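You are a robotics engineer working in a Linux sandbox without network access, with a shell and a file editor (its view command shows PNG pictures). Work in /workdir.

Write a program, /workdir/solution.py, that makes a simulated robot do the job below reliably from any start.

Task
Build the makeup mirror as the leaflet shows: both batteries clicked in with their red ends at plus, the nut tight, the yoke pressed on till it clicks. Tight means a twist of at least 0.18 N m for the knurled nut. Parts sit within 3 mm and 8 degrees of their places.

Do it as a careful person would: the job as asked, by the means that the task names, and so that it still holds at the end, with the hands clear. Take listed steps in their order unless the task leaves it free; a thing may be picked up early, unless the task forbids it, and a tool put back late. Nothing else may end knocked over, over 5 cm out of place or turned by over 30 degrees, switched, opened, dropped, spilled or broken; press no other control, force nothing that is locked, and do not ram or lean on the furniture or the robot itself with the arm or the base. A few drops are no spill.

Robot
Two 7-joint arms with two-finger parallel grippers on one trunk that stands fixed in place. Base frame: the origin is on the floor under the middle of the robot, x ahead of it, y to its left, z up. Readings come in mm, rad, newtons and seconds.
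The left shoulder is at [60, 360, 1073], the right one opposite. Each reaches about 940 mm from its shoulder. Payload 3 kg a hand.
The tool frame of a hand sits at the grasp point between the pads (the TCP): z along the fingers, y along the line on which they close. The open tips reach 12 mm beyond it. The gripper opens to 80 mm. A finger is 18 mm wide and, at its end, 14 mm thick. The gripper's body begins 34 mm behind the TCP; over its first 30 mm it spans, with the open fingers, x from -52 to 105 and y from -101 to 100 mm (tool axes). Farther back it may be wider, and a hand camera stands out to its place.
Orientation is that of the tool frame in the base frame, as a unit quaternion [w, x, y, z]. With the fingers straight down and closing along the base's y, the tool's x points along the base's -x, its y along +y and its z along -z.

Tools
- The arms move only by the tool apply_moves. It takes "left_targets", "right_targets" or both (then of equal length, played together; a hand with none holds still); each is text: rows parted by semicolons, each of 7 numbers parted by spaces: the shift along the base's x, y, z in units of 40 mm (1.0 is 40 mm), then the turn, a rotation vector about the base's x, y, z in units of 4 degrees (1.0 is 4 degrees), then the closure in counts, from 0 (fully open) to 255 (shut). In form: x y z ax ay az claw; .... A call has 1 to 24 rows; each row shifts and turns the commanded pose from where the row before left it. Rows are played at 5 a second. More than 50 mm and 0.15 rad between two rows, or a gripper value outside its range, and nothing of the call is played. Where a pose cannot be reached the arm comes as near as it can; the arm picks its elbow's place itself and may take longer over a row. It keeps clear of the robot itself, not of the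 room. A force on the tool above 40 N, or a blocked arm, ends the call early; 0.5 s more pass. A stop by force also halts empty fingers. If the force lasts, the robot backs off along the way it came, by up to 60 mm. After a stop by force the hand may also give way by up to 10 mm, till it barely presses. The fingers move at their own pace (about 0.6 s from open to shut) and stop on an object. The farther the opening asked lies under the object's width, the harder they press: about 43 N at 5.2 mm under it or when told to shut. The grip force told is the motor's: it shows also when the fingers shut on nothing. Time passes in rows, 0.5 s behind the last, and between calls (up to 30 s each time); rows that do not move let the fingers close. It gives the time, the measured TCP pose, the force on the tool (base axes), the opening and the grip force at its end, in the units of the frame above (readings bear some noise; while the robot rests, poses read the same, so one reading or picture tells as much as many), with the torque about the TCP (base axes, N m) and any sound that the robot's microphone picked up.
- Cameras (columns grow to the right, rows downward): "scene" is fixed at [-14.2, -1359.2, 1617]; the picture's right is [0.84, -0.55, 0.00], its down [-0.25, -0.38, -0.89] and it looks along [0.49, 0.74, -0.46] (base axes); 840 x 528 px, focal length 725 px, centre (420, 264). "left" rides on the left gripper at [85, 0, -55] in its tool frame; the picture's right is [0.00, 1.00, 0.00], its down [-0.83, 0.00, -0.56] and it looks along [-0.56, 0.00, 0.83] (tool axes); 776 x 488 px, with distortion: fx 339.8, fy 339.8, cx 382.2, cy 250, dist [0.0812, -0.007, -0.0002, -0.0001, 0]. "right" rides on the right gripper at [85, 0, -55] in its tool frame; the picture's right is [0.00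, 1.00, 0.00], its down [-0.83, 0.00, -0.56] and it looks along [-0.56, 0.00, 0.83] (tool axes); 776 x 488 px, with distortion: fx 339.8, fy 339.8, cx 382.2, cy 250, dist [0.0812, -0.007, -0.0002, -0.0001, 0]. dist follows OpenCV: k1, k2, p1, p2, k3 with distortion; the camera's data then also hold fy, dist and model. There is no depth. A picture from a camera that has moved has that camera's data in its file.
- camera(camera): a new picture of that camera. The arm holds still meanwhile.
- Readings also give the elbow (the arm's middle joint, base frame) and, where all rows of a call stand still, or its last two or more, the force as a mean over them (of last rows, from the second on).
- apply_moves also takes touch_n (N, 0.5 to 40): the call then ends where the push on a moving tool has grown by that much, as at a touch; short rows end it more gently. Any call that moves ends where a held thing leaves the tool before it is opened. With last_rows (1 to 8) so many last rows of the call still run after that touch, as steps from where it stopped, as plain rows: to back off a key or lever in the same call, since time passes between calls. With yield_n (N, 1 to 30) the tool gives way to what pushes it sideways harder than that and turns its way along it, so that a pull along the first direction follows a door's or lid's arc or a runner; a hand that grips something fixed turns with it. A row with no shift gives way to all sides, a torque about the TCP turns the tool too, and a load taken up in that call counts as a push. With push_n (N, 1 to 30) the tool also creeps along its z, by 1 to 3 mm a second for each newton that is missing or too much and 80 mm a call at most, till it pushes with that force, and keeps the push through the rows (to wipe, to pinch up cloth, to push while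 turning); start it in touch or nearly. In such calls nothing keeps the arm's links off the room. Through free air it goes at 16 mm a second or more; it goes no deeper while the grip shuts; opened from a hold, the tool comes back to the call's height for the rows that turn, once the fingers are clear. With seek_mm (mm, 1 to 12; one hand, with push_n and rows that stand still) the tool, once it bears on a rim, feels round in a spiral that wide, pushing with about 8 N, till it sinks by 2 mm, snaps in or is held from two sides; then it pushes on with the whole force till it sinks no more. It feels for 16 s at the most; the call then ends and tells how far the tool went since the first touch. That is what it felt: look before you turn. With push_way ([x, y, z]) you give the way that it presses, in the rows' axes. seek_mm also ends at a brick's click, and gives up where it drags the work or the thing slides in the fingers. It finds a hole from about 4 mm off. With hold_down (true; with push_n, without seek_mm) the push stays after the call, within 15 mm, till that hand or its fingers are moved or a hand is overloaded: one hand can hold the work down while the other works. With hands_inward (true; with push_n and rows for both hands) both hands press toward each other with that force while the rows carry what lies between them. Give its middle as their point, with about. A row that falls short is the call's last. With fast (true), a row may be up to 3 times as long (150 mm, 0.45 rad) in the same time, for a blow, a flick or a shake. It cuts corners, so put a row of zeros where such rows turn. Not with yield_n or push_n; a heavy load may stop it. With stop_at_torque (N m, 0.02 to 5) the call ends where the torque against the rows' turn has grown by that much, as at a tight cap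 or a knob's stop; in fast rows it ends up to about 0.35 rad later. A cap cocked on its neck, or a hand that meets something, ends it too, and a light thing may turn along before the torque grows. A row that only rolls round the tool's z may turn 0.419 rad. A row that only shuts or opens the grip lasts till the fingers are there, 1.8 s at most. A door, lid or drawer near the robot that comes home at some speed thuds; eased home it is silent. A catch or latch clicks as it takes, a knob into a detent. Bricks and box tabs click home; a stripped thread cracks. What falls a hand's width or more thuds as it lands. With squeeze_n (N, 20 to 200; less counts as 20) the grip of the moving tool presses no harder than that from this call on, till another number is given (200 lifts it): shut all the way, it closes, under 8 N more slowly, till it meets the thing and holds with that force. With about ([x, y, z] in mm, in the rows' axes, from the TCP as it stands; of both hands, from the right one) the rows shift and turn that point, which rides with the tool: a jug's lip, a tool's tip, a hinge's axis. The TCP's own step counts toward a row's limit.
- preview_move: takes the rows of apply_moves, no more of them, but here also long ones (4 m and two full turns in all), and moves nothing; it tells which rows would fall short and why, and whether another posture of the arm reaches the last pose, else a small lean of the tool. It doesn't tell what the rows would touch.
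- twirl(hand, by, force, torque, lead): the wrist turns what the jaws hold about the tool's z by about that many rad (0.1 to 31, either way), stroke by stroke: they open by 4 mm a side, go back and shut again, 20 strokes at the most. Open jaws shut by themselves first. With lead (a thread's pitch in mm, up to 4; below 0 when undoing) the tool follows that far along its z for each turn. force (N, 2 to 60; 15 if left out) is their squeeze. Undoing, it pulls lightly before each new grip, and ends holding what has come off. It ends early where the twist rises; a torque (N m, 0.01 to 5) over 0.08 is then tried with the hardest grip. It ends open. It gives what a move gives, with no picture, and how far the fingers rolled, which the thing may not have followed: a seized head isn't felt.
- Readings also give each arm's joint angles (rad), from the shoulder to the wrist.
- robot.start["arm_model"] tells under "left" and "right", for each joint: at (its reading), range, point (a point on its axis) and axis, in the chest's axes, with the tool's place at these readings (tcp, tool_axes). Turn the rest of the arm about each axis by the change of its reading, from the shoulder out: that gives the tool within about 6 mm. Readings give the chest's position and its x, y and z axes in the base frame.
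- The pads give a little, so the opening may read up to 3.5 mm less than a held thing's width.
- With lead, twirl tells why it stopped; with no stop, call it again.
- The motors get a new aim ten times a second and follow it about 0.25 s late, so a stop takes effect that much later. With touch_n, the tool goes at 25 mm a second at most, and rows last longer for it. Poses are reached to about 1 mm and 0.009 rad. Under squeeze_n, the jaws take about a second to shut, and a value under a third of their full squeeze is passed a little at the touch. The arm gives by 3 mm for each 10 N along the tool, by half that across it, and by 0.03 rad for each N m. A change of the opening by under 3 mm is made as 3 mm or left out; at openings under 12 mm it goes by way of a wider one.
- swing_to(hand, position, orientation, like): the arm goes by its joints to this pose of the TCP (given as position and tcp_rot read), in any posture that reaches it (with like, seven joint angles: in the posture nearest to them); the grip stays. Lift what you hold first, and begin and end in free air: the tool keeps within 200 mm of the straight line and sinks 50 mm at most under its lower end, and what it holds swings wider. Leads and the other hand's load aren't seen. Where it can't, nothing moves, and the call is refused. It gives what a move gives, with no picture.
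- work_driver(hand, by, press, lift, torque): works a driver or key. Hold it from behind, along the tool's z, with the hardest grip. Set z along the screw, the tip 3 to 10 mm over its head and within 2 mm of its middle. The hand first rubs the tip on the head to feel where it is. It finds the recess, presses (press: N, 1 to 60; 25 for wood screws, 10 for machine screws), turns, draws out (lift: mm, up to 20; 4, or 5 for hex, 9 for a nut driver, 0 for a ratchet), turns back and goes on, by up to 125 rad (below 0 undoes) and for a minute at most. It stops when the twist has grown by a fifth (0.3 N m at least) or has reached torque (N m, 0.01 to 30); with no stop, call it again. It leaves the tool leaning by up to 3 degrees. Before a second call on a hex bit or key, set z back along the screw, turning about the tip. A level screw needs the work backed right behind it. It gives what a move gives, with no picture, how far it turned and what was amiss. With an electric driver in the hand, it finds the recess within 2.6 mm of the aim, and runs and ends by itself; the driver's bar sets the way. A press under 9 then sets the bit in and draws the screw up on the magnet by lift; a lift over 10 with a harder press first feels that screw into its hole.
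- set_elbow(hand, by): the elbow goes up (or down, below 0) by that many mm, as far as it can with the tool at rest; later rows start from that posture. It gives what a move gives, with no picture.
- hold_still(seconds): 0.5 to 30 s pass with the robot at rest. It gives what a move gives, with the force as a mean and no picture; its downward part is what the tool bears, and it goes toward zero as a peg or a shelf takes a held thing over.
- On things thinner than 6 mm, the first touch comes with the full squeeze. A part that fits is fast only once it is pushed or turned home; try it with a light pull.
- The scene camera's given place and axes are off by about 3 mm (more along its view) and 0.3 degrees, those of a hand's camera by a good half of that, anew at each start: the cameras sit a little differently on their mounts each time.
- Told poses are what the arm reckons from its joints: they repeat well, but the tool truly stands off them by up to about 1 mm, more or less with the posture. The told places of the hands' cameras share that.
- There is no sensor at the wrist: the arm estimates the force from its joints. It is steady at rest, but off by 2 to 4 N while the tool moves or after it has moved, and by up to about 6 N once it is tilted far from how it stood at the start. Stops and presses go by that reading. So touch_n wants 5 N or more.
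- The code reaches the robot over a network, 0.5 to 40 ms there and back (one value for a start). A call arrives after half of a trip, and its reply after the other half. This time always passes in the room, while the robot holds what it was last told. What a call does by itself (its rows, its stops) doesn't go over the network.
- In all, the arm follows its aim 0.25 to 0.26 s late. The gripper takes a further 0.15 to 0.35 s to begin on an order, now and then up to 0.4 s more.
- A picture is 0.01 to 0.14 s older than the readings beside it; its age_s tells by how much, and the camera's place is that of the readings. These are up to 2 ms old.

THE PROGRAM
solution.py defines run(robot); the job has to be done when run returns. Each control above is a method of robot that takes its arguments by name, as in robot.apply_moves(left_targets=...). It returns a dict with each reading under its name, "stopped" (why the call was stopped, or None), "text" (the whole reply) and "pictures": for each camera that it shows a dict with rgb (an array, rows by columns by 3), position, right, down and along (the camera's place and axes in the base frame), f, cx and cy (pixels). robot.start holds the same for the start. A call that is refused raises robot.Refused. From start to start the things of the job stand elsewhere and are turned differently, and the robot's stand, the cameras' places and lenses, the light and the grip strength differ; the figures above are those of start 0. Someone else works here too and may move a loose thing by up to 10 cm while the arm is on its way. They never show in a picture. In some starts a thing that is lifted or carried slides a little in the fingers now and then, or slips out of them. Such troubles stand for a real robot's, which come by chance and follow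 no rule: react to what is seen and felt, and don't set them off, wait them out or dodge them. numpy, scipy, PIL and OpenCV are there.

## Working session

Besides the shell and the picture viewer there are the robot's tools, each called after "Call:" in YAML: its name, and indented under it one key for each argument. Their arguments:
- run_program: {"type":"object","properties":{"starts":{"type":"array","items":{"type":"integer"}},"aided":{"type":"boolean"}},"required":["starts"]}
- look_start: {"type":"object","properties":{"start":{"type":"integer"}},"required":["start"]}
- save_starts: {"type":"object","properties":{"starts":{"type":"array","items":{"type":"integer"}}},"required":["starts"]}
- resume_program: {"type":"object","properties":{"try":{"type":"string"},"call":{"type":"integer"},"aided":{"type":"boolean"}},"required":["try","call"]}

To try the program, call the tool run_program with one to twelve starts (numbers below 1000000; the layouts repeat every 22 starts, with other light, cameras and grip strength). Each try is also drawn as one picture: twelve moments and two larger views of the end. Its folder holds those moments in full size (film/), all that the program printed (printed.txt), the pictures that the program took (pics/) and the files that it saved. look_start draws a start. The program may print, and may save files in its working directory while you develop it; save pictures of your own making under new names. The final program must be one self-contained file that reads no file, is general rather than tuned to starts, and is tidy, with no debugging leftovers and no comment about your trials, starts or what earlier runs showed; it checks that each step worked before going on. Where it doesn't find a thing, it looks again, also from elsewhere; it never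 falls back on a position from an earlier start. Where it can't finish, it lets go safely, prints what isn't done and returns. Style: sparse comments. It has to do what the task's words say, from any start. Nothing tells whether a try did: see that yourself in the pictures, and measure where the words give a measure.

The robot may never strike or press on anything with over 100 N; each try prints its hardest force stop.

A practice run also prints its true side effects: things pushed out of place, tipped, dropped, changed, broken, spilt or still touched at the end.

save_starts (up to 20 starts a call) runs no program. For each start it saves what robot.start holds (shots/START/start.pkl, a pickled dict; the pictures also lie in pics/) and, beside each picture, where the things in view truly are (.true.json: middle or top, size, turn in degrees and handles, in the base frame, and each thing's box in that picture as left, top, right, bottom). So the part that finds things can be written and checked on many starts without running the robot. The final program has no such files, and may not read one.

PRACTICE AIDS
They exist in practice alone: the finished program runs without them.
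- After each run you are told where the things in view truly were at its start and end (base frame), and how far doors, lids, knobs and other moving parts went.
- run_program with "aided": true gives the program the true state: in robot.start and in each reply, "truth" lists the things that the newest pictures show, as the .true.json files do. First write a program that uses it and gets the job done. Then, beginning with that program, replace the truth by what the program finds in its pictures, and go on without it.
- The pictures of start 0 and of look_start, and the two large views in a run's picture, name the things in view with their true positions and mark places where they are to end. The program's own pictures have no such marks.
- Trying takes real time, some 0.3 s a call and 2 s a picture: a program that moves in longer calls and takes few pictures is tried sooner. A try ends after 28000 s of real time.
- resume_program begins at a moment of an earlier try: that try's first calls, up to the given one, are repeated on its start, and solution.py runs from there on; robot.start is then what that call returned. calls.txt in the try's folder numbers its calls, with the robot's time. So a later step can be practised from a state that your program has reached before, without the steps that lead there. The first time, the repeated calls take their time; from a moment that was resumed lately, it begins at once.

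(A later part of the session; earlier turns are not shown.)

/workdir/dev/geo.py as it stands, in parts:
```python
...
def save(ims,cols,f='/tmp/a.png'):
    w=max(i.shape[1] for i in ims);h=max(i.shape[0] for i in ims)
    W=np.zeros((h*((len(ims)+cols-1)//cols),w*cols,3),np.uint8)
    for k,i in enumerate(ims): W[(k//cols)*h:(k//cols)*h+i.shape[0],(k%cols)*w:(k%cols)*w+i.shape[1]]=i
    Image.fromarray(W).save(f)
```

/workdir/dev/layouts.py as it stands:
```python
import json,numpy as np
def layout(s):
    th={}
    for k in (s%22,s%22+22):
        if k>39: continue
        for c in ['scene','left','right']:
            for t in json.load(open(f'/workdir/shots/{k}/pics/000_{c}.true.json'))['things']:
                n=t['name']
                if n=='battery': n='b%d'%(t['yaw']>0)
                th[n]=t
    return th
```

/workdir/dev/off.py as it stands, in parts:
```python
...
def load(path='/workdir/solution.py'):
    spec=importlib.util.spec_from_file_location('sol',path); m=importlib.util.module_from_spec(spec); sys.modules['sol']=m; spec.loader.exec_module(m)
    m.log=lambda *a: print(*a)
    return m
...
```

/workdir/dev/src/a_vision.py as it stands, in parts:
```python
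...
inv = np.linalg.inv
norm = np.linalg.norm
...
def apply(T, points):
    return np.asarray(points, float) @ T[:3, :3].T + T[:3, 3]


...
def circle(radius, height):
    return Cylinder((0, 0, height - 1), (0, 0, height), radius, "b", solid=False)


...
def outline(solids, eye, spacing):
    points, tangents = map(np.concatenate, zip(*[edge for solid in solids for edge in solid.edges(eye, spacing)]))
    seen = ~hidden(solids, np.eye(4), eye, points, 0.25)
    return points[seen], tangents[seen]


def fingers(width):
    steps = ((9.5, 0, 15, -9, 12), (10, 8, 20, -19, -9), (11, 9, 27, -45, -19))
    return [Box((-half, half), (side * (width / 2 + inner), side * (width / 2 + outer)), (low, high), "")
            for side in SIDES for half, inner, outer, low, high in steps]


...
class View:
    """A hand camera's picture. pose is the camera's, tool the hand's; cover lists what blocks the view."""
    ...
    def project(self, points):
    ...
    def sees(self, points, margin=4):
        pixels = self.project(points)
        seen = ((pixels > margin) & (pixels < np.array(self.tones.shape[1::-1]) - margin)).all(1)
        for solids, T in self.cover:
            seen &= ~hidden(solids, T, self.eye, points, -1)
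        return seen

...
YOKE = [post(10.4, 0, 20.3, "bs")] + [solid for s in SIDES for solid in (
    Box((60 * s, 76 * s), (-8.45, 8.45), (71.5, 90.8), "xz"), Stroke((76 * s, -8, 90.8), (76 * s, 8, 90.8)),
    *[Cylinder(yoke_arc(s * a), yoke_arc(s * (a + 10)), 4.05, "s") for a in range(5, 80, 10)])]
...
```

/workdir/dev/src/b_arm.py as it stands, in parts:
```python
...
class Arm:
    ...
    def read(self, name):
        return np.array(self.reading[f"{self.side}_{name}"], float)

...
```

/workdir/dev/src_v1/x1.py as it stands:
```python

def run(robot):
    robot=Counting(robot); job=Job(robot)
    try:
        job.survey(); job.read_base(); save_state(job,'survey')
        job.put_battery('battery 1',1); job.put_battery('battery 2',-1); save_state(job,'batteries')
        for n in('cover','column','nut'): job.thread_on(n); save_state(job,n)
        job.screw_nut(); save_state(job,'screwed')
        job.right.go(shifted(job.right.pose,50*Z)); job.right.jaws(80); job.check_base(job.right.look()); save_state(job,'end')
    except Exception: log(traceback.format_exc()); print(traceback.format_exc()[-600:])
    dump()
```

```bash
cd /workdir; cat dev/src/d_job.py | tail -n +261; cat dev/src/x1.py dev/src/x2.py dev/src/z_debug.py dev/off.py dev/mk dev/lg dev/sm
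```

```text
                        cost, pose = self.plan_grip(arm, key, places)
                        if cost < 25:
                            self.use(arm)
                            self.pick(key, pose)
                            return self.put_down(places)
            if len(tried) > 10:
                break
        raise Trouble(f"the {name} is out of reach")

    def fetch(self, keys, seats):
        """Has the right hand take one of the parts, so that it can be put at one of the seats in the base."""
        if self.held in keys and self.arm is self.right:
            return
        for key in self.lost.intersection(keys):
            self.find(key)
        targets = [self.base @ seat for seat in seats]
        for last in (False, True):
            cost, pose, key = min(((*self.plan_grip(self.right, key, targets), key) for key in keys), key=lambda plan: plan[0])
            if pose is not None:
                self.use(self.right)
                return self.pick(key, pose)
            if last or key == "yoke":
                raise Trouble(f"the {kind(key)} cannot be gripped where it is")
            self.pull_rest() if key == "head" else self.bring_closer(key, targets)

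    def align(self, seats, above, aside=0.0):
        """Brings the held part exactly over one of its seats, that much above it; gives the seat and the hand's pose there."""
        arm, name = self.arm, kind(self.held)
        self.look()
        cost, target, pose = self.plan_place(arm, name, self.hold, [self.base @ seat for seat in seats], self.obstacles())
        if cost == math.inf:
            raise Trouble(f"the {name} cannot be put on as it is held")
        seat = inv(self.base) @ target
        for _ in range(3):
            self.travel(shifted(pose, (above + 22) * Z - aside * unit(pose[:3, 0] * (1, 1, 0))))
            self.check_base(self.look())
            before, pose = pose, self.base @ seat @ inv(self.hold)
            if max(gap(before, pose)) < 5:
                break
        for up in (22, 8, 0):
            arm.go(shifted(pose, (above + up) * Z), step=20, within=1.0 if up == 0 else None, **({} if up == 22 else dict(touch_n=10)))
        return seat, pose

    def set_in(self, pose, slack=6):
        """Lowers the held part till it touches, and makes sure that it went all the way."""
        arm = self.arm
        arm.lower(arm.pose[2, 3] - pose[2, 3] + 5, 8, 3)
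        target = pose @ self.hold
        log('left to go %.1f' % (arm.pose[2, 3] - pose[2, 3]))  #D
        if arm.pose[2, 3] - pose[2, 3] > 2.5:
            self.look()
            if (arm.pose @ self.hold)[2, 3] - target[2, 3] > slack:
                raise Trouble(f"the {kind(self.held)} did not go on")

    def seat_error(self, name, seat, view):
        """How far a part is seen off its seat, in mm and degrees of tilt, and its pose."""
        expected = self.base @ seat
        view.cover.append((ROD + BLADE, self.base))
        T, share = fit(THINGS[name][0], expected, [view], np.array([1, 1, 3, 2, 2, 2]), search=14)
        view.cover.pop()
        note_fit(name, view, expected, T, share)  #D
        log('seat', name, '%.2f' % share, f1(six_of(inv(expected) @ T)))  #D
        if share < 0.38:
            raise Trouble(f"the {name} is not on the base")
        return norm((T - expected)[:3, 3]), norm(six_of(inv(expected) @ T)[3:]), T

    def check_seat(self, key, seat, view):
        name = kind(key)
        if name != "cover":
            self.check_base(view)
        distance, tilt, self.loose[key] = self.seat_error(name, seat, view)
        self.lost.discard(key)
        if distance > 3.5 or tilt > 6:
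            raise Trouble(f"the {name} is not seated")
        del self.loose[key]
        self.fitted.append((name, seat))

    # ------------------------------------------------------------ the steps

    def handy(self, T, points, spare):
        """Whether the right hand can do all the work on a base that stands there."""
        arm, radial = self.right, heading(T[:3, 3] - self.right.shoulder)
        poses = [stand(*T[:2, 3], TABLE + height, hand(radial)) for height in (90, 270)]
        if not self.has("cover"):
            poses += [T @ stand(0, side * SLOT, height) @ grip_at(0, 10, -8, 90 * side) for side in SIDES for height in (38, 90)]
        if min(map(arm.slack, poses)) < spare:
            return False
        poses += [stand(*T[:2, 3], TABLE + 94, hand(radial + yaw)) for yaw in range(-100, 201, 30)]
        return all(self.room(arm, pose, 60, points) > spare for pose in poses)

    def set_base(self):
        """Reads the base, and shifts or turns it a little where the hand could not work on it."""
        self.read_base()
        points, base = self.obstacles("base"), self.base
        if self.handy(base, points, 3):
            return
        nearby = cKDTree(points[:, :2])
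        for x, y, angle in sorted(grid_of(range(-160, 161, 10), range(-160, 161, 10), range(-45, 46, 5)), key=lambda v: norm(v * (1, 1, 1.5))):
            place = frame(base[:3, 3] + (x, y, 0), turn(Z, angle) @ base[:3, :3])
            if nearby.query(place[:2, 3])[0] > 75 and self.handy(place, points, 16) and self.is_bare(place[:3, 3], 75, nearby):
                log('base goes by', x, y, angle)  #D
                pose = self.plan_grip(self.right, "base", [place])[1]
                if pose is not None:
                    self.pick("base", pose)
                    self.put_down([place])
                    return self.read_base()
                break
        raise Trouble("the base is out of reach")

    def put_battery(self):
        keys = [key for key in ("battery 1", "battery 2") if key in self.loose or key in self.lost or key == self.held]
        taken = [T[1, 3] for name, T in self.fitted if name == "battery"]
        seats = [stand(0, y, 38) @ spin for y in (-SLOT, SLOT) if y not in taken for spin in spins(X, range(-60, 61, 5))]
        self.fetch(keys, seats)
        arm, side = self.right, np.sign(self.align(seats, 5)[0][1, 3])
        arm.lower(14, 6, 2)
        key, slot = self.release(8), stand(0, side * SLOT, PARTS["battery"].seat)
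        over = self.base @ slot @ grip_at(7, 10, -12, 90 * side)
        arm.rise(10)
        arm.go(shifted(over, 11 * Z), within=1)
        arm.jaws(0)
        arm.lower(14, 6, 2)
        clicked = arm.press()
        log('click', clicked, 'height %.1f' % (arm.pose[2, 3] - over[2, 3]))  #D
        arm.rise(15)
        arm.opening = OPEN
        arm.rise(50)
        view = arm.look()
        if not clicked:
            raise Trouble("the battery did not click in")
        self.check_seat(key, slot, view)
        red = [view.sample("red", apply(self.base @ slot, grid_of((15 * end, 19 * end), 0, 0))) for end in SIDES]
        log('red ends', f2(red))  #D

    def thread_on(self, name):
        """Lowers the cover, the column or the nut over the rod; the nut stays on top of the thread."""
        height = PARTS[name].seat + (10 if name == "nut" else 0)
        seats = [shifted(spin, height * Z) for spin in ANY_YAW]
        self.fetch([name], seats)
        pose = self.align(seats, 113 - height, 110 if name == "cover" else 0)[1]
        self.set_in(pose)
        self.release(18)
        self.right.rise(124 - height)
        self.right.jaws(OPEN)
        self.check_seat(name, stand(0, 0, height), self.right.look())

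    def screw_nut(self):
        arm = self.right
        first = heading(self.base[:3, 3] - arm.shoulder) - arm.roll_range[0] - 20
        turned = 0
        arm.opening = 44
        self.travel(stand(*self.base[:2, 3], TABLE + 140, hand(first)))
        self.check_base(arm.look())
        for _ in range(12):
            arm.opening = 44
            grip = stand(*self.base[:2, 3], TABLE + 104 - min(10, 1.75 * turned / 360), hand(first))
            arm.spin((first - tilt_and_yaw(arm.pose)[1] + 20) % 360 - 20)
            arm.go(grip, within=1)
            arm.jaws(0)
            start = arm.pose
            if turned < 1700:
                stopped = arm.spin(-280)
            else:
                stopped = arm.spin(-280, 6, stop_at_torque=0.3, push_n=12, push_way=[0, 0, -1])
            turned += (tilt_and_yaw(start)[1] - tilt_and_yaw(arm.pose)[1]) % 360
            log('turned %.0f' % turned)  #D
            arm.jaws(44)
            if stopped:
                break
        arm.rise(45)
        arm.jaws(OPEN)
        self.fitted.pop()
        self.check_seat("nut", stand(0, 0, PARTS["nut"].seat), arm.look())

    def put_yoke(self):
        arm, seats = self.right, [shifted(spin, PARTS["yoke"].seat * Z) for spin in HALF_TURN]
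        if not self.held:
            self.read_base()
        self.fetch(["yoke"], seats)
        seat, pose = self.align(seats, 19)
        self.set_in(pose)
        clicked = arm.press()
        log('click', clicked, 'height %.1f' % (arm.pose[2, 3] - pose[2, 3]))  #D
        self.release(18)
        askew = wrap(2 * heading(self.hold[:, 0])) / 2
        arm.spin(math.copysign(8, askew))
        arm.rise(100)
        arm.jaws(OPEN)
        self.check_seat("yoke", seat, arm.look())
        if not clicked:
            raise Trouble("the yoke did not click")

    def put_head(self):
        arm, seats = self.right, [shifted(spin, PARTS["head"].seat * Z) for spin in HALF_TURN]
        self.fetch(["head"], seats)
        seat, pose = self.align(seats, 20)
        self.set_in(pose, 4)
        self.release(30)
        arm.rise(45)
        arm.jaws(OPEN)
        self.check_seat("head", seat, arm.look())

    def pull_rest(self):
        raise Trouble("the head is out of reach")

    def recover(self):
        """Frees the hand after a mishap, and notes a part that it has lost."""
        arm = self.arm
        arm.reading = self.robot.hold_still(seconds=1.0)
        if self.held and abs(arm.width - PARTS[kind(self.held)].width) > 3:
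            self.release(0)
        if not self.held:
            arm.jaws(min(OPEN, arm.width + 14))
        if arm.pose[2, 3] < TABLE + 260:
            arm.move(shifted(arm.pose, 30 * Z), 10)

    def build(self):
        """Does the steps in turn; gives those that are not done."""
        steps = [("readying the base", self.set_base), ("the first battery", self.put_battery), ("the second battery", self.put_battery),
                 *[(f"the {name}", functools.partial(self.thread_on, name)) for name in ROUND],
                 ("tightening the nut", self.screw_nut), ("the yoke", self.put_yoke), ("the mirror head", self.put_head)]
        self.survey()
        save_state(self, 'survey')  #D
        for i, (title, step) in enumerate(steps):
            for attempt in range(6):
                try:
                    if "base" in self.lost:
                        self.read_base()
                    step()
                    break
                except Trouble as trouble:
                    print(f"{title}: {trouble}")
                    log('TROUBLE', title, trouble)  #D
                    self.recover()
            else:
                return [title for title, _ in steps[i:]]
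            save_state(self, title + str(i))  #D
        return []

def run(robot):
    robot=Counting(robot); job=Job(robot); t=_time.time()
    try:
        print('left:',job.build()); job.park()
    except Exception: log(traceback.format_exc()); print(traceback.format_exc()[-400:])
    log('real time %.0f'%(_time.time()-t)); dump()

def run(robot):
    robot=Counting(robot); job=resumed(robot,'018_start3','yoke'); arm=job.right
    try:
        job.release(arm,16); job.fitted.append(('yoke',stand(0,0,94)))
        arm.go(frame(arm.pose[:3,3],turn(Z,8)@arm.pose[:3,:3])); arm.go(shifted(arm.pose,110*Z),step=20); arm.jaws(80)
        H=job.loose['head']; out=H[:3,1]*np.sign(H[0,1]); yaw=heading(-out)
        def truth():
            arm.look(); log([(t['name'],t['centre'],t['yaw'],t['tilt']) for t in robot.truth if t['name'] in('mirror head','mirror rest')])
        P=frame((*(H[:2,3]-29*out[:2]),752+15),hand(yaw,52))
        log('slack',arm.slack(P),'room',job.room(arm,shifted(P,3*Z),40,job.obstacles()),arm.posture(P))
        arm.opening=40
        job.travel(arm,shifted(P,12*Z)); truth()
        arm.lower(18,6,2)
        for d,f in((-40,12),(40,12),(-40,6),(40,20)):
            arm.play([arm.pose]*4+arm.route(arm.pose,shifted(arm.pose,d*out),6),push_n=f,push_way=[0,0,-1]); truth()
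        arm.go(shifted(arm.pose,20*Z)); truth()
    except Exception: log(traceback.format_exc()); print(traceback.format_exc()[-600:])
    dump()


import pickle, traceback, time as _time
def extra(r): return [l[:120] for l in r['text'].split('\n') if not l.startswith(('left','right','chest','time','head pan','stops so'))]
def f1(v): return '('+' '.join('%.1f'%x for x in np.ravel(v))+')'
def f2(v): return '('+' '.join('%.2f'%x for x in np.ravel(v))+')'
CALLS=[0]; FITS=[]; VIEWS=[]; STATES={}
def log(*a):
    with open('log.txt','a') as f: print('[%d]'%CALLS[0],*a,file=f)
def log_move(arm,goal,n,options):
    e=arm.pose[:3,3]-goal[:3,3]
    log('  mv',arm.side[0],'t%.0f'%arm.reading['time_s'],n,f1(arm.pose[:3,3]),'y%.0f'%tilt_and_yaw(arm.pose)[1],'e',f1(e),'%.1f'%gap(arm.pose,goal)[1],'F',f1(arm.read('ft_force')),'Tz %.2f'%arm.read('wrist_torque')[2],'w%.1f'%arm.width,' '.join('%s=%s'%kv for kv in options.items()),extra(arm.reading) or '')
TN=dict(leaflet='mirror leaflet',base='mirror base',head='mirror head',yoke='yoke',cover='battery cover',battery='battery',nut='knurled nut',column='column')
MID=dict(base=54.5,cover=19.5,column=12.5,nut=6,yoke=45.5,head=0,battery=0,leaflet=0)
def note_pose(tag,key,T,robot):
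    n=key.split()[0]; c=apply(T,MID[n]*Z); t=[t for t in robot.truth if t['name']==TN[n]]; s=''
    if t and n!='leaflet':
        t=min(t,key=lambda t:norm(c-t['centre'])); s='err '+f1(c-t['centre'])+('' if n in ROUND else ' yaw %.1f'%((heading(T[:,0])-t['yaw']+90)%180-90))
    log(tag,key,f1(T[:3,3]),'%.1f'%heading(T[:,0]),s)
def note_view(view,arm):
    view.call=CALLS[0]; VIEWS.append(dict(call=CALLS[0],side=arm.side,pose=view.pose,tool=view.tool,width=arm.width,at=view.picture['position'],truth=arm.robot.truth))
    log('look',arm.side[0],'|'.join('%s %s y%d t%d'%(t['name'].split()[-1],f1(t['centre']).replace('.0',''),t['yaw'],t['tilt']) for t in arm.robot.truth if 'rest' not in t['name'] and 'leaf' not in t['name'] and norm(np.array(t['centre'])-view.tool[:3,3])<170))
def note_fit(name,view,T0,T,share,solids=None):
    FITS.append(dict(name=name,call=getattr(view,'call',0),T0=T0,T=T,share=share))
def dump():
    pickle.dump(dict(fits=FITS,views=VIEWS,states=STATES),open('dbg.pkl','wb'))
def save_state(job,tag):
    STATES[tag]=pickle.loads(pickle.dumps(dict(call=CALLS[0],job={k:v for k,v in job.__dict__.items() if k not in('robot','left','right','views','arm')},active=job.arm.side,views=[(v.picture,v.pose,v.tool) for v in job.views] if tag=='survey' else None,arms={a.side:dict(wood=a.wood,calibrated=a.calibrated,told_mount=a.told_mount,mount=a.mount,opening=a.opening,shoulder=a.shoulder,roll_range=a.roll_range) for a in(job.left,job.right)})))
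    log('=====',tag)
class Counting:
    def __init__(s,r): s._r=r; s.start=r.start; s.Refused=r.Refused; s.truth=r.start.get('truth',[])
    def __getattr__(s,n):
        f=getattr(s._r,n)
        def g(**k):
            CALLS[0]+=1; r=f(**k)
            if r.get('truth'): s.truth=r['truth']
            return r
        return g
def resumed(robot,run,tag,root=None):
    st=pickle.load(open('/workdir/runs/%s/dbg.pkl'%run,'rb'))['states'][tag]
    job=Job.__new__(Job); job.robot=robot; job.__dict__.update(st['job']); CALLS[0]=st['call']
    for side in('left','right'):
        a=Arm.__new__(Arm); a.robot=robot; a.side=side; a.__dict__.update(st['arms'][side]); setattr(job,side,a)
    job.arm=getattr(job,st['active']); job.views=[View(*v) for v in pickle.load(open('/workdir/runs/%s/dbg.pkl'%(root or run),'rb'))['states']['survey']['views']]
    r=robot.hold_still(seconds=0.5); job.left.reading=job.right.reading=r
    return job
import sys,pickle,importlib.util,numpy as np,os
def load(path='/workdir/solution.py'):
    spec=importlib.util.spec_from_file_location('sol',path); m=importlib.util.module_from_spec(spec); sys.modules['sol']=m; spec.loader.exec_module(m)
    m.log=lambda *a: print(*a)
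    return m
class Fake:
    Refused=Exception
    def __init__(s,start): s.start=pickle.load(open('/workdir/shots/%d/start.pkl'%start,'rb')); s.truth=[]
def job_of(m,run,tag):
    d=pickle.load(open('/workdir/runs/%s/dbg.pkl'%run,'rb')); st=d['states'][tag]
    j=m.Job(Fake(int(run.split('start')[1])%22)); j.__dict__.update(st['job'])
    for a in (j.left,j.right): a.__dict__.update(st['arms'][a.side])
    return j
def true_job(m,s):
    import layouts
    L=layouts.layout(s); j=m.Job(Fake(s)); j.wall=520.
    def P(n,z): t=L[n]; return m.frame((*t['centre'][:2],z),m.turn(m.Z,t['yaw']))
    j.loose={'base':P('mirror base',740),'cover':P('battery cover',740),'column':P('column',740),'nut':P('knurled nut',740),'yoke':P('yoke',752),'head':P('mirror head',813),'battery 1':P('b0',755),'battery 2':P('b1',755)}
    j.rests={'yoke':j.loose['yoke'],'head':j.loose['head'],'battery':P('battery rest',755)}
    f='/workdir/dev/leaflets.pkl'
    if os.path.exists(f) and s%22 in pickle.load(open(f,'rb')): j.loose['leaflet']=pickle.load(open(f,'rb'))[s%22]
    return j
#!/bin/bash
cd /workdir; python3 dev/build.py a_vision a2_parts b_arm c_plan d_job ${1:-x1}
#!/bin/bash
# lg RUN [from-pattern] : compact log
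d=$(ls -d /workdir/runs/$1*|head -1)
sed -n "/${2:-.}/,\$p" $d/log.txt | sed -E "s/ \(right hand\)| \(left hand\)//; s/the force on the tool changed by as much as was asked.*/touch/; s/(look .).*(\|[^|]*)$/\1 ..\2/; s/push_way=\[0, 0, -1\]//" | cut -c1-${3:-170}
#!/bin/bash
# sm RUN : per-start summary
for d in /workdir/runs/$1*; do echo "== $(basename $d)"; grep -E "${2:-TROUBLE|Traceback|Error|poor|real time|click|left to go|seat |wall|base goes|confirm|turn 0}" $d/log.txt | grep -v " mv " | sed -E 's/ \([0-9. -]+\) [-0-9.]+ err/ err/' | cut -c1-110 | tr '\n' ';' | sed 's/;\[/; [/g'; echo; done
```

```bash
cd /workdir; dev/lg 023_start9 '===== tightening' 210 | head -90
```

```text
[313] ===== tightening the nut6
[313] way 0 905.0 48
[314]   mv r t546 10 (773.6 30.7 874.0) y29 e (0.1 0.2 0.3) 0.2 F (1.1 -0.3 0.8) Tz -0.19 w80.0  
[315] look r ..|nut (736 11 826) y-57 t0
[315] way 0 905.0 48
[316]   mv r t549 13 (730.2 53.4 874.6) y99 e (-0.3 0.2 0.9) 0.3 F (0.5 -0.2 1.5) Tz -0.14 w80.0  
[317] look r ..|nut (736 11 826) y-57 t0
[317] measure 0.73 base (736.7 8.9 739.6) 22.3 err (0.5 -2.0 0.1) yaw 9.3
[317] turn 0.68 base (736.7 8.9 739.6) 13.4 err (0.7 -2.1 0.1) yaw 0.4
[317] measure 0.78 base (736.6 8.9 739.6) 13.2 err (0.6 -2.1 0.1) yaw 0.2
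[317] plan right yoke 6.8 yaw 72 tilt 0
[317] way 0 905.0 48
[318]   mv r t554 20 (585.2 -416.8 837.4) y72 e (-0.0 -0.9 -1.1) 0.2 F (2.8 2.7 0.6) Tz -0.07 w80.0  
[319] look r ..|yoke (586 -416 797) y-89 t0
[319] measure 0.56 yoke (585.8 -417.5 751.5) 91.1 err (-0.2 -1.6 0.0) yaw 0.1
[320]   mv r t556 5 (586.3 -417.1 789.8) y72 e (0.5 0.4 -0.7) 0.3 F (1.8 0.7 2.3) Tz -0.17 w80.0  
[321] look r ..|yoke (586 -416 797) y-89 t0
[321] measure 0.55 yoke (585.7 -417.4 751.5) 90.7 err (-0.1 -1.2 -0.0) yaw -0.3
[322]   mv r t557 2 (586.2 -417.1 790.0) y72 e (-0.1 0.0 0.2) 0.0 F (1.7 0.9 2.4) Tz -0.17 w44.1  
[323]   mv r t559 7 (585.6 -416.6 768.8) y72 e (-0.2 0.7 0.3) 0.3 F (2.6 -0.6 2.0) Tz -0.11 w44.1 touch_n=10 
[324]   mv r t561 2 (585.5 -416.7 768.8) y72 e (-0.1 -0.1 0.0) 0.0 F (2.0 -1.1 1.9) Tz -0.07 w20.7  
[325]   mv r t562 5 (585.5 -417.1 793.9) y72 e (0.0 -0.4 0.1) 0.0 F (1.1 -0.3 -0.1) Tz -0.22 w20.7  
[326] look r ..|yoke (585 -416 823) y-96 t0
[326] hold yoke 0.57 0.60 (1.9 0.3 -1.5 -0.6 1.3 0.4)
[326] way 0 855.0 26
[327]   mv r t567 18 (737.4 8.7 889.9) y3 e (-1.0 0.1 -0.3) 0.5 F (1.0 -1.4 0.3) Tz -0.19 w20.7  
[328] look r ..|yoke (737 9 919) y-165 t2
[328] hold yoke 0.55 0.56 (0.9 0.1 -0.4 0.5 0.2 -0.2)
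[328] measure 0.78 base (736.2 9.8 740.2) 12.7 err (-0.0 -1.0 0.7) yaw -0.3
[329]   mv r t568 1 (738.8 10.3 890.3) y1 e (0.2 0.3 -0.1) 0.6 F (2.0 -0.1 0.2) Tz -0.17 w20.7  
[330]   mv r t569 1 (738.5 9.6 876.3) y2 e (-0.1 -0.4 -0.1) 0.1 F (1.9 -1.3 1.1) Tz -0.10 w20.7 touch_n=10 
[331]   mv r t570 1 (738.8 10.0 868.9) y2 e (0.2 0.0 0.5) 0.5 F (2.2 0.4 0.6) Tz -0.03 w20.7 touch_n=10 
[332]   mv r t571 11 (739.2 10.3 866.2) y2 e (0.4 0.3 21.8) 0.1 F (0.4 0.6 1.1) Tz -0.11 w20.7 touch_n=8 ['stopped in row 5: touch
[332] left to go 16.8
[333] look r ..|yoke (739 11 895) y-166 t2
[333] hold yoke 0.57 0.56 (1.0 -0.1 -0.6 0.2 0.6 -0.1)
[333] TROUBLE the yoke the yoke did not go on
[335]   mv r t574 5 (738.6 10.3 895.9) y2 e (-0.6 0.0 -0.3) 0.1 F (0.5 0.2 0.6) Tz -0.43 w20.7  
[336] look r ..|yoke (739 11 925) y-166 t2
[336] hold yoke 0.55 0.55 (0.5 -0.0 -0.2 0.2 0.1 -0.0)
[336] way 0 780.0 28
[337]   mv r t575 1 (740.2 9.9 889.5) y2 e (0.1 -0.2 -0.2) 0.2 F (2.1 1.4 1.5) Tz -0.20 w20.7  
[338] look r ..|yoke (740 10 918) y-166 t2
[338] hold yoke 0.53 0.54 (0.1 0.0 -0.1 -0.0 0.1 0.1)
[338] measure 0.79 base (735.9 9.9 740.0) 12.8 err (-0.4 -0.8 0.5) yaw -0.2
[339]   mv r t576 1 (740.0 10.2 889.7) y2 e (0.2 -0.1 0.3) 0.2 F (3.3 -0.7 1.0) Tz -0.05 w20.7  
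[340]   mv r t577 1 (740.0 10.4 874.8) y2 e (0.2 0.1 -0.6) 0.1 F (1.4 0.2 2.6) Tz -0.04 w20.7 touch_n=10 
[341]   mv r t578 1 (739.6 10.5 866.9) y2 e (-0.2 0.2 -0.5) 0.1 F (1.7 0.9 1.0) Tz -0.25 w20.7 touch_n=10 
[342]   mv r t580 10 (740.1 10.3 865.8) y2 e (0.5 -0.2 22.4) 0.5 F (1.8 0.7 0.9) Tz -0.28 w20.7 touch_n=8 ['stopped in row 5: touch
[342] left to go 17.4
[343] look r ..|yoke (740 10 895) y-167 t1
[343] hold yoke 0.52 0.53 (-0.4 0.1 -0.4 -0.6 0.4 0.4)
[343] TROUBLE the yoke the yoke did not go on
[345]   mv r t583 5 (739.8 10.0 896.2) y2 e (-0.3 -0.4 0.4) 0.1 F (-0.1 0.2 -0.5) Tz -0.31 w20.7  
[346] look r ..|yoke (740 10 925) y-167 t1
[346] hold yoke 0.53 0.53 (0.5 -0.1 0.2 -0.1 0.5 0.1)
[346] way 0 780.0 28
[347]   mv r t584 1 (739.4 10.0 889.3) y2 e (-0.5 -0.3 0.1) 0.4 F (-0.3 0.1 2.7) Tz -0.13 w20.7  
[348] look r ..|yoke (739 10 918) y-166 t3
[348] hold yoke 0.52 0.53 (-0.0 -0.0 0.0 0.1 -0.0 0.0)
[348] measure 0.79 base (735.6 10.0 739.8) 12.8 err (-0.7 -0.7 0.3) yaw -0.2
[349]   mv r t585 1 (739.5 11.4 888.6) y3 e (0.0 0.9 -0.4) 0.5 F (0.8 -1.0 1.4) Tz -0.14 w20.7  
[350]   mv r t586 1 (739.5 10.4 874.7) y2 e (0.0 -0.1 -0.3) 0.5 F (-0.1 -0.5 0.1) Tz -0.12 w20.7 touch_n=10 
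[351]   mv r t587 1 (739.7 10.1 867.4) y2 e (0.2 -0.4 0.4) 0.3 F (1.3 -1.3 2.5) Tz 0.06 w20.7 touch_n=10 
[352]   mv r t588 11 (739.9 10.1 865.9) y2 e (0.2 0.0 22.9) 0.0 F (2.5 -0.6 0.9) Tz -0.23 w20.7 touch_n=8 ['stopped in row 5: touch
[352] left to go 17.9
[353] look r ..|yoke (739 10 895) y-166 t3
[353] hold yoke 0.57 0.56 (-0.3 -0.0 -0.1 0.3 -0.2 -0.1)
[353] TROUBLE the yoke the yoke did not go on
[355]   mv r t591 5 (739.5 10.3 895.6) y2 e (-0.4 0.1 -0.3) 0.0 F (0.1 0.3 -1.3) Tz -0.25 w20.7  
[356] look r ..|yoke (739 11 925) y-167 t3
[356] hold yoke 0.55 0.53 (-0.5 0.0 0.5 -0.4 0.0 0.2)
[356] way 0 780.0 28
[357]   mv r t592 1 (739.0 10.5 889.8) y2 e (0.3 0.1 0.4) 0.1 F (1.1 0.2 1.4) Tz -0.14 w20.7  
[358] look r ..|yoke (739 11 919) y-166 t3
[358] hold yoke 0.55 0.55 (-0.2 0.0 0.1 -0.0 -0.1 -0.0)
[358] measure 0.79 base (735.8 10.0 739.9) 12.7 err (-0.5 -0.7 0.4) yaw -0.3
[359]   mv r t593 1 (739.0 10.4 889.4) y2 e (0.3 0.1 -0.1) 0.2 F (1.2 0.2 1.2) Tz -0.14 w20.7  
[360]   mv r t594 1 (738.0 9.8 875.1) y2 e (-0.7 -0.5 -0.4) 0.3 F (1.5 0.5 0.1) Tz -0.14 w20.7 touch_n=10 
[361]   mv r t595 1 (738.5 10.1 867.5) y2 e (-0.2 -0.2 -0.0) 0.2 F (0.7 0.1 0.2) Tz -0.27 w20.7 touch_n=10 
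[362]   mv r t597 10 (738.6 10.3 865.8) y2 e (0.1 0.2 22.3) 0.2 F (1.1 0.0 1.4) Tz -0.23 w20.7 touch_n=8 ['stopped in row 5: touch
[362] left to go 17.3
[363] look r ..|yoke (738 11 895) y-167 t2
[363] hold yoke 0.57 0.57 (0.4 -0.0 -0.6 0.2 -0.0 -0.0)
[363] TROUBLE the yoke the yoke did not go on
[365]   mv r t600 5 (739.0 10.5 895.6) y2 e (0.4 0.2 -0.2) 0.2 F (0.8 0.6 0.5) Tz -0.36 w20.7  
[366] look r ..|yoke (739 11 925) y-167 t2
[366] hold yoke 0.57 0.57 (0.4 -0.0 0.2 -0.2 0.5 0.1)
[366] way 0 780.0 28
[367]   mv r t601 1 (738.9 10.5 889.6) y2 e (-0.5 0.2 0.4) 0.3 F (2.2 -0.1 2.5) Tz 0.12 w20.7  
```

```bash
cd /workdir; dev/lg 023_start9 '===== survey' 210 | head -50
```

```text
[7] ===== survey
[7] way 0 905.0 81
[8]   mv r t34 16 (717.4 42.3 916.4) y31 e (-0.3 0.5 0.7) 0.5 F (1.4 0.2 0.5) Tz -0.05 w80.0  
[9] look r base (770 76 794) y-2 t0
[9] turn 0.00 base (770.0 74.5 739.7) -1.8 err (-0.1 -1.5 0.2) yaw 0.2
[9] way 0 905.0 40
[10]   mv r t38 12 (802.0 -81.9 939.6) y102 e (-0.1 -0.5 0.1) 0.4 F (1.3 0.6 1.1) Tz 0.02 w80.0  
[11] look r 
[11] turn 0.28 base (770.8 74.8 738.7) -2.3 err (0.4 -1.4 -0.8) yaw -0.3
[11] way 0 905.0 40
[12]   mv r t42 17 (746.5 62.3 924.6) y-149 e (-0.3 -0.5 -0.7) 0.2 F (1.6 0.6 -0.3) Tz -0.10 w80.0  
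[13] look r base (770 76 794) y-2 t0
[13] turn 0.76 base (771.1 74.9 738.4) -0.4 err (0.8 -1.4 -1.1) yaw 1.6
[13] measure 0.86 base (772.5 75.5 740.8) -1.9 err (2.3 -0.6 1.3) yaw 0.1
[13] base goes by -60.0 -30.0 25.0
[13] plan right base 4.3 yaw -167 tilt 15
[13] way 0 905.0 41
[14]   mv r t49 6 (772.8 75.6 894.4) y-167 e (0.6 0.3 -0.4) 0.3 F (0.2 -0.5 4.2) Tz -0.10 w80.0  
[15] look r base (770 76 794) y-2 t0
[15] measure 0.80 base (772.7 75.1 740.7) -2.1 err (2.7 -0.9 1.2) yaw -0.1
[16]   mv r t50 5 (772.1 74.7 847.1) y-167 e (-0.2 -0.2 0.3) 0.3 F (-0.6 0.1 2.4) Tz -0.15 w80.0  
[17] look r base (770 76 794) y-2 t0
[17] measure 0.79 base (772.7 74.8 740.3) -2.1 err (2.9 -1.2 0.8) yaw -0.1
[18]   mv r t52 2 (771.8 74.8 847.0) y-167 e (-0.3 0.1 -0.1) 0.1 F (-0.7 0.1 2.5) Tz -0.16 w40.2  
[19]   mv r t54 7 (772.4 74.6 825.2) y-167 e (0.1 -0.1 0.4) 0.3 F (1.1 -0.5 0.8) Tz -0.01 w40.2 touch_n=10 
[20]   mv r t55 2 (771.9 75.0 824.9) y-167 e (-0.5 0.4 -0.3) 0.0 F (-0.1 1.6 1.9) Tz -0.13 w11.3  
[21]   mv r t57 5 (773.0 73.7 849.3) y-167 e (1.1 -1.3 -0.6) 0.4 F (2.0 -0.7 -7.2) Tz -0.26 w11.3  
[22] look r base (771 73 819) y-2 t0
[22] hold base 0.75 0.75 (-1.5 0.1 0.2 0.1 -0.2 -0.0)
[22] way 0 780.0 20
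[23]   mv r t58 6 (712.8 46.4 846.8) y-142 e (-0.0 0.7 0.9) 0.3 F (0.8 1.1 -6.5) Tz -0.24 w11.3  
[24]   mv r t62 12 (712.4 46.9 824.8) y-142 e (-0.4 0.5 6.0) 0.4 F (0.3 0.9 -9.1) Tz -0.12 w11.3 touch_n=10 ['stopped in row 12: touch
[25]   mv r t63 2 (712.6 46.9 825.1) y-142 e (0.2 0.0 0.3) 0.0 F (0.5 -1.0 0.0) Tz 0.03 w30.0  
[26]   mv r t64 5 (712.6 46.9 870.1) y-142 e (0.0 0.0 0.0) 0.0 F (-0.3 -0.5 1.5) Tz -0.24 w30.0  
[27]   mv r t66 2 (712.7 47.0 870.2) y-142 e (0.1 0.1 0.1) 0.0 F (-0.3 -0.5 1.7) Tz -0.23 w79.6  
[28] look r ..|battery (598 54 755) y102 t9
[28] measure 0.82 base (713.5 45.8 740.3) 22.7 err (2.5 -0.2 0.8) yaw -0.3
[28] way 0 905.0 55
[30]   mv r t73 27 (698.2 34.8 926.8) y32 e (-0.2 -0.1 0.6) 0.4 F (0.5 -0.5 1.6) Tz -0.28 w79.6  
[31] look r base (760 4 794) y22 t0
[31] turn 0.00 base (716.8 42.7 740.4) 22.7 err (-43.2 38.7 0.9) yaw 0.7
[31] way 0 905.0 54
[32]   mv r t76 11 (719.1 27.4 926.1) y102 e (0.5 -0.5 -0.1) 0.2 F (-0.5 1.0 0.1) Tz -0.27 w79.6  
[33] look r base (760 4 794) y22 t0
[33] turn 0.00 base (718.0 43.6 740.4) 22.7 err (-42.0 39.6 0.9) yaw 0.7
[33] way 0 905.0 53
[34]   mv r t80 17 (691.6 33.7 925.2) y-148 e (0.0 -0.0 -0.1) 0.1 F (1.5 -0.8 1.1) Tz -0.04 w79.6  
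[35] look r base (760 4 794) y22 t0
[35] turn 0.00 base (717.6 42.6 740.4) 22.7 err (-42.4 38.6 0.9) yaw 0.7
[35] way 0 905.0 56
```

```bash
cd /workdir; cat dev/refine.py dev/views.py dev/mont.py; ls runs/023_start9 runs/023_start9/pics | head -30; dev/lg 023_start9 '===== survey' 210 | grep -E "hold|left to go|=====|TROUBLE" | head -60
```

```text
# dev: refine model dimensions from pictures
import sys; sys.path.insert(0,'/workdir/dev')
from vis1 import *
np.set_printoptions(precision=2,suppress=True,linewidth=170)
def allpts(solids,eye,sp): return list(map(np.concatenate,zip(*[e for s in solids for e in s.edges(eye,sp)])))
def refine(build,par,groups,its=3,reach=2.5,psig=1.0,verbose=True):
    """groups: list of dict(T,views,spread,pivot)"""
    keys=list(par); par=dict(par); par0=dict(par)
    for it in range(its):
        H=np.eye(len(keys))/psig**2; g=np.array([par0[k]-par[k] for k in keys])/psig**2; sh=[]; res=[]
        solids=build(**par)
        for G in groups:
            piv=G.get('pivot'); piv=G['T'] if piv is None else piv
            T,share=fit(solids,G['T'],G['views'],G['spread'],piv,G.get('search',10)); sh.append(share); G['fit']=T; G['share']=share
            if share<G.get('min',0.3): continue
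            moved=T@inv(G['T'])@piv; total=six_of(inv(piv)@moved)
            A=[];B=[];r=[];w=[]
            for v in G['views']:
                eye=apply(inv(T),v.eye); sp=norm(eye)/90
                P,Tn=allpts(solids,eye,sp); W=apply(T,P); px=v.project(W); ah=v.project(apply(T,P+0.1*Tn))-px
                k=~hidden(solids,np.eye(4),eye,P,0.25)&v.sees(W)&(norm(ah,axis=1)*norm(W-v.eye,axis=1)>6)
                if not k.any(): continue
                n=unit(ah[k])[:,::-1]*(1,-1); px=px[k]
                gaps,st=nearest_edges(*v.profiles(px,n,np.arange(-reach,reach+.1,.5)),reach)
                a=np.stack([((v.project(apply(moved@nudge(s)@inv(moved),W[k]))-px)*n).sum(1)*10 for s in 0.1*np.eye(6)],1)
                b=[]
                for key in keys:
                    for e in(1e-3,-1e-3):
                        P2=allpts(build(**{**par,key:par[key]+e}),eye,sp)[0]
                        if len(P2)==len(P): break
                    b.append(((v.project(apply(T,P2[k]))-px)*n).sum(1)/e)
                A.append(a);B.append(np.stack(b,1));r.append(gaps);w.append(st/(1+(gaps/(0.5*reach))**2)**2)
            A,B,r,w=map(np.concatenate,(A,B,r,w)); spd=np.maximum(G['spread'],1e-3)
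            Haa=A.T*w@A+np.diag(spd**-2.); ga=A.T@(w*r)-total/spd**2; Hab=A.T*w@B
            H+=B.T*w@B-Hab.T@np.linalg.solve(Haa,Hab); g+=B.T@(w*r)-Hab.T@np.linalg.solve(Haa,ga)
            res.append(np.sqrt((w*r*r).sum()/w.sum()))
        d=np.linalg.solve(H,g)
        for k,x in zip(keys,d): par[k]+=x
        if verbose: print(it,'share %.3f min %.2f res %.3f'%(np.mean(sh),np.min(sh),np.mean(res)),', '.join('%s=%.2f'%kv for kv in par.items()))
    if verbose: print('  sigma',' '.join('%s %.2f'%kv for kv in zip(keys,np.sqrt(np.diag(inv(H))))))
    return par
def overlay(v,items,size=500,pad=1.2,rot=True,dots=True):
    Q=[]
    for solids,T in items:
        eye=apply(inv(T),v.eye); W=apply(T,outline(solids,eye,norm(eye)/90)[0]); Q.append(v.project(W[v.sees(W)]))
    q=np.concatenate(Q)
    if len(q)==0: return np.zeros((size,size,3),np.uint8)
    m=(q.min(0)+q.max(0))/2; k=size/(max((q.max(0)-q.min(0)).max(),30)*pad)*(-1 if rot else 1)
    M=np.array([[k,0,size/2-k*m[0]],[0,k,size/2-k*m[1]]])
    im=cv2.warpAffine(v.picture['rgb'],M,(size,size),flags=cv2.INTER_CUBIC)
    if dots:
      for p in q@M[:,:2].T+M[:,2]: cv2.circle(im,(int(round(p[0]*8)),int(round(p[1]*8))),8,(0,255,0),-1,cv2.LINE_AA,3)
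    return im
import sys,pickle,functools; sys.path.insert(0,'/workdir/dev')
from refine import *
from geo import load,save
from layouts import layout
@functools.lru_cache(None)
def mounts(s,h):
    d=pickle.load(open(f'/workdir/shots/{s}/start.pkl','rb')); p=d['pictures'][h]
    q=d[h+'_tcp_rot']; tool=frame(d[h+'_position'],Rot.from_quat([*q[1:],q[0]]).as_matrix()); cam=camera_pose(p)
    T,share=fit(PADS,tool,[View(p,cam,tool)],np.array([1.5,1.5,2.5,.15,.15,.15]),cam,30)
    return inv(tool)@cam, inv(T)@cam
def view(f,s=11,w=80,cal=True):
    p=load(f); h='left' if 'left' in f.split('/')[-1] else 'right'; told,true=mounts(s,h)
    tool=camera_pose(p)@inv(told)
    return View(p,tool@(true if cal else told),tool,[(fingers(w),tool)])
R='/workdir/runs/%03d_start11/pics/%s.png'
import sys,glob,os
from PIL import Image,ImageDraw
def mont(files,out,cols=2,scale=1.0,rot=False,crop=None):
    ims=[]
    for f in files:
        im=Image.open(f).convert('RGB')
        if crop: im=im.crop(crop)
        if rot: im=im.rotate(180)
        if scale!=1: im=im.resize((int(im.width*scale),int(im.height*scale)),Image.LANCZOS)
        ImageDraw.Draw(im).text((3,3),os.path.basename(f),fill=(255,255,0))
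        ims.append(im)
    w=max(i.width for i in ims);h=max(i.height for i in ims)
    W=Image.new('RGB',(w*cols,h*((len(ims)+cols-1)//cols)))
    for k,i in enumerate(ims): W.paste(i,((k%cols)*w,(k//cols)*h))
    W.save(out)
if __name__=='__main__':
    import argparse
    a=argparse.ArgumentParser();a.add_argument('f',nargs='+');a.add_argument('-c',type=int,default=2);a.add_argument('-s',type=float,default=1);a.add_argument('-r',action='store_true');a.add_argument('-o',default='/tmp/a.png');a.add_argument('-k',default=None)
    a=a.parse_args(); mont(a.f,a.o,a.c,a.s,a.r,tuple(map(int,a.k.split(','))) if a.k else None)
runs/023_start9:
calls.txt
dbg.pkl
film
film.png
log.txt
pics
printed.txt
solution.py

runs/023_start9/pics:
000_left.json
000_left.png
000_right.json
000_right.png
000_scene.json
000_scene.png
002_left.json
002_left.png
006_right.json
006_right.png
008_right.json
008_right.png
011_right.json
011_right.png
013_right.json
013_right.png
016_right.json
016_right.png
019_right.json
[7] ===== survey
[22] hold base 0.75 0.75 (-1.5 0.1 0.2 0.1 -0.2 -0.0)
[38] TROUBLE readying the base the base's turn was not seen
[62] hold base 0.76 0.76 (-2.4 0.2 0.3 0.1 0.5 0.1)
[72] ===== readying the base0
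[81] hold battery 0.82 0.83 (0.6 -0.3 -0.6 1.6 0.0 0.4)
[83] hold battery 0.58 0.59 (-0.0 0.0 0.0 0.2 -0.0 -0.4)
[98] ===== the first battery1
[107] hold battery 0.82 0.84 (0.6 0.3 -0.8 -1.3 0.0 -0.0)
[109] hold battery 0.64 0.64 (-0.1 0.0 0.5 1.4 -0.0 0.9)
[125] ===== the second battery2
[135] hold cover 0.80 0.80 (1.4 0.2 1.2 -0.1 0.1 -0.1)
[152] hold cover 0.73 0.76 (-1.7 -0.4 -0.2 -0.2 -0.5 -0.3)
[155] hold cover 0.80 0.79 (-0.7 0.1 -0.3 0.2 1.5 0.1)
[159] left to go 59.3
[160] hold cover 0.83 0.84 (-4.1 0.2 4.0 0.1 2.3 0.0)
[160] TROUBLE the cover the cover did not go on
[163] hold cover 0.83 0.83 (-0.1 0.0 -0.0 0.0 0.1 -0.0)
[165] hold cover 0.83 0.83 (-0.0 0.0 -0.0 0.0 -0.0 0.0)
[169] left to go 96.5
[170] TROUBLE the cover the cover slipped out
[188] hold cover 0.79 0.79 (1.8 -0.0 2.9 0.4 -5.1 0.4)
[191] hold cover 0.86 0.86 (-0.0 0.2 -0.1 0.0 0.1 0.2)
[195] left to go 52.7
[196] hold cover 0.90 0.89 (0.0 0.0 0.0 0.0 0.0 0.0)
[196] TROUBLE the cover the cover did not go on
[199] hold cover 0.89 0.89 (0.0 -0.0 0.0 -0.0 -0.0 -0.1)
[201] hold cover 0.86 0.86 (-0.0 0.0 -0.0 0.0 0.0 0.0)
[206] left to go -1.3
[210] ===== the cover3
[220] hold column 0.58 0.58 (-0.2 0.1 -0.4 0.5 -0.6 0.0)
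[222] hold column 0.55 0.59 (-1.0 0.2 1.3 -0.3 6.8 0.0)
[224] hold column 0.55 0.12 (-0.9 -0.1 0.6 0.9 -0.2 -0.1)
[228] left to go 35.4
[229] hold column 0.58 0.65 (-0.6 -0.0 0.1 -0.6 1.4 0.1)
[229] TROUBLE the column the column did not go on
[232] hold column 0.60 0.66 (-0.5 -0.0 0.3 -0.1 -0.1 0.0)
[234] hold column 0.61 0.67 (-0.4 -0.0 0.3 -0.2 -0.1 0.1)
[238] left to go -1.8
[242] ===== the column4
[252] hold nut 0.59 0.60 (-2.1 -0.1 0.4 0.0 1.3 0.0)
[254] hold nut 0.69 0.67 (-0.1 -0.0 0.1 -0.2 -0.2 -0.1)
[258] left to go -1.4
[262] ===== the nut5
[313] ===== tightening the nut6
[326] hold yoke 0.57 0.60 (1.9 0.3 -1.5 -0.6 1.3 0.4)
[328] hold yoke 0.55 0.56 (0.9 0.1 -0.4 0.5 0.2 -0.2)
[332] left to go 16.8
[333] hold yoke 0.57 0.56 (1.0 -0.1 -0.6 0.2 0.6 -0.1)
[333] TROUBLE the yoke the yoke did not go on
[336] hold yoke 0.55 0.55 (0.5 -0.0 -0.2 0.2 0.1 -0.0)
[338] hold yoke 0.53 0.54 (0.1 0.0 -0.1 -0.0 0.1 0.1)
[342] left to go 17.4
[343] hold yoke 0.52 0.53 (-0.4 0.1 -0.4 -0.6 0.4 0.4)
[343] TROUBLE the yoke the yoke did not go on
[346] hold yoke 0.53 0.53 (0.5 -0.1 0.2 -0.1 0.5 0.1)
[348] hold yoke 0.52 0.53 (-0.0 -0.0 0.0 0.1 -0.0 0.0)
[352] left to go 17.9
[353] hold yoke 0.57 0.56 (-0.3 -0.0 -0.1 0.3 -0.2 -0.1)
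[353] TROUBLE the yoke the yoke did not go on
```

```bash
cd /workdir; cat dev/geo.py | head -30; cat > dev/dv.py <<'E'
# dev: load the views of a run with truth
import sys,glob,json,pickle,os; sys.path.insert(0,'/workdir/dev')
import off, numpy as np, cv2
from PIL import Image
m=off.load(); m.log=lambda *a:None
globals().update({k:v for k,v in m.__dict__.items() if not k.startswith('__')})
np.set_printoptions(precision=2,suppress=True,linewidth=170)
def rundir(run): return sorted(glob.glob('/workdir/runs/%s'%run) or glob.glob('/workdir/runs/%s*'%run))[0]
def pic(f):
    p=json.load(open(f[:-4]+'.json')); p['rgb']=np.array(Image.open(f).convert('RGB')); return p
class Run:
    def __init__(s,run):
        s.dir=rundir(run); s.d=pickle.load(open(s.dir+'/dbg.pkl','rb'))
        s.files=[(f[:-5]+'.png',json.load(open(f))) for f in sorted(glob.glob(s.dir+'/pics/*.json')) if 'scene' not in f and 'true' not in f]
        s.calls={v['call']:v for v in s.d['views']}
    def view(s,call):
        v=s.calls[call]; c=[(f,j) for f,j in s.files if v['side'] in os.path.basename(f)]
        f=min(c,key=lambda fj:norm(np.array(fj[1]['position'])-v['at'])+1e-4*abs(int(os.path.basename(fj[0])[:3])-call))[0]
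        V=View(pic(f),v['pose'],v['tool'],[(fingers(v['width']),v['tool'])]); V.truth=v['truth']; V.file=f; V.width=v['width']; V.call=call; return V
    def fits(s,name=None): return [f for f in s.d['fits'] if name is None or f['name'].startswith(name)]
def overlay(v,items,size=500,pad=1.2,rot=True,dots=True):
    Q=[]
    for solids,T in items:
        eye=apply(inv(T),v.eye); W=apply(T,outline(solids,eye,norm(eye)/90)[0]); Q.append(v.project(W[v.sees(W)]))
    q=np.concatenate(Q)
    if len(q)==0: return np.zeros((size,size,3),np.uint8)
    mid=(q.min(0)+q.max(0))/2; k=size/(max((q.max(0)-q.min(0)).max(),30)*pad)*(-1 if rot else 1)
    M=np.array([[k,0,size/2-k*mid[0]],[0,k,size/2-k*mid[1]]])
    im=cv2.warpAffine(v.picture['rgb'],M,(size,size),flags=cv2.INTER_CUBIC)
    if dots:
      for p in q@M[:,:2].T+M[:,2]: cv2.circle(im,(int(round(p[0]*8)),int(round(p[1]*8))),8,(0,255,0),-1,cv2.LINE_AA,3)
    return im
def show(ims,cols=2,out='/tmp/a.png'):
    ims=list(ims)
    while len(ims)%cols: ims.append(np.zeros_like(ims[0]))
    Image.fromarray(np.vstack([np.hstack(ims[i:i+cols]) for i in range(0,len(ims),cols)])).save(out)
E
cat > /tmp/t.py <<'E'
exec(open('/workdir/dev/dv.py').read())
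r=Run('023_start9')
ims=[]
for f in r.fits('yoke'):
    if f['call'] in (326,343):
        v=r.view(f['call']); print(v.file, [t for t in v.truth if t['name']=='yoke'], v.tool[:3,3], f['T'][:3,3])
        ims+= [overlay(v,[(YOKE,f['T'])],600,1.05)]
show(ims)
E
python3 /tmp/t.py
```

```text
import numpy as np, cv2, json, glob
from PIL import Image, ImageDraw
def load(f):
    d=json.load(open(f[:-4]+'.json')); d['rgb']=np.array(Image.open(f).convert('RGB'))
    for k in('position','right','down','along'): d[k]=np.array(d[k])
    return d
def proj(c,P):
    P=np.asarray(P,float)-c['position']
    z=P@c['along']; x=P@c['right']/z; y=P@c['down']/z
    if 'dist' in c:
        k1,k2,p1,p2,k3=c['dist']; r=x*x+y*y; g=1+r*(k1+r*(k2+r*k3))
        x,y=x*g+2*p1*x*y+p2*(r+2*x*x),y*g+p1*(r+2*y*y)+2*p2*x*y
    return np.stack([c['f']*x+c['cx'],c.get('fy',c['f'])*y+c['cy']],-1)
def ortho(c,o,ex,ey,half,res,off=0.0):
    hx,hy=(half,half) if np.isscalar(half) else half
    u=np.arange(-hx,hx+1e-6,res); v=np.arange(-hy,hy+1e-6,res)
    P=np.array(o,float)+u[None,:,None]*np.array(ex)-v[:,None,None]*np.array(ey)
    q=(proj(c,P)+off).astype(np.float32)
    return cv2.remap(c['rgb'],q[...,0],q[...,1],cv2.INTER_CUBIC)
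def grid(im,half,res,step=10,label=''):
    hx,hy=(half,half) if np.isscalar(half) else half
    im=Image.fromarray(im).convert('RGB'); d=ImageDraw.Draw(im,'RGBA')
    for k in range(-int(hx//step),int(hx//step)+1):
        x=(k*step+hx)/res; d.line([(x,0),(x,im.height)],fill=(0,255,255,70)); d.text((x+1,0),str(k*step),fill=(255,255,0))
    for k in range(-int(hy//step),int(hy//step)+1):
        y=(hy-k*step)/res; d.line([(0,y),(im.width,y)],fill=(0,255,255,70)); d.text((0,y+1),str(k*step),fill=(255,255,0))
    d.text((30,14),label,fill=(255,0,255))
    return np.array(im)
def axes(yaw):
    a=np.radians(yaw); return np.array([np.cos(a),np.sin(a),0]),np.array([-np.sin(a),np.cos(a),0]),np.array([0,0,1.])
/workdir/runs/023_start9/pics/367_right.png [{'name': 'yoke', 'centre': [585.0, -416.0, 823.0], 'size': [153.0, 22.0, 91.0], 'yaw': -96.0, 'tilt': 0, 'foot_top_z': [777.0, 868.0]}] [ 585.59 -418.45  793.81] [ 584.32 -420.47  778.3 ]
/workdir/runs/023_start9/pics/385_right.png [{'name': 'yoke', 'centre': [740.0, 10.0, 895.0], 'size': [153.0, 22.0, 91.0], 'yaw': -167.0, 'tilt': 1, 'foot_top_z': [847.0, 942.0]}] [740.1    9.86 865.82] [735.93  10.26 851.91]
```

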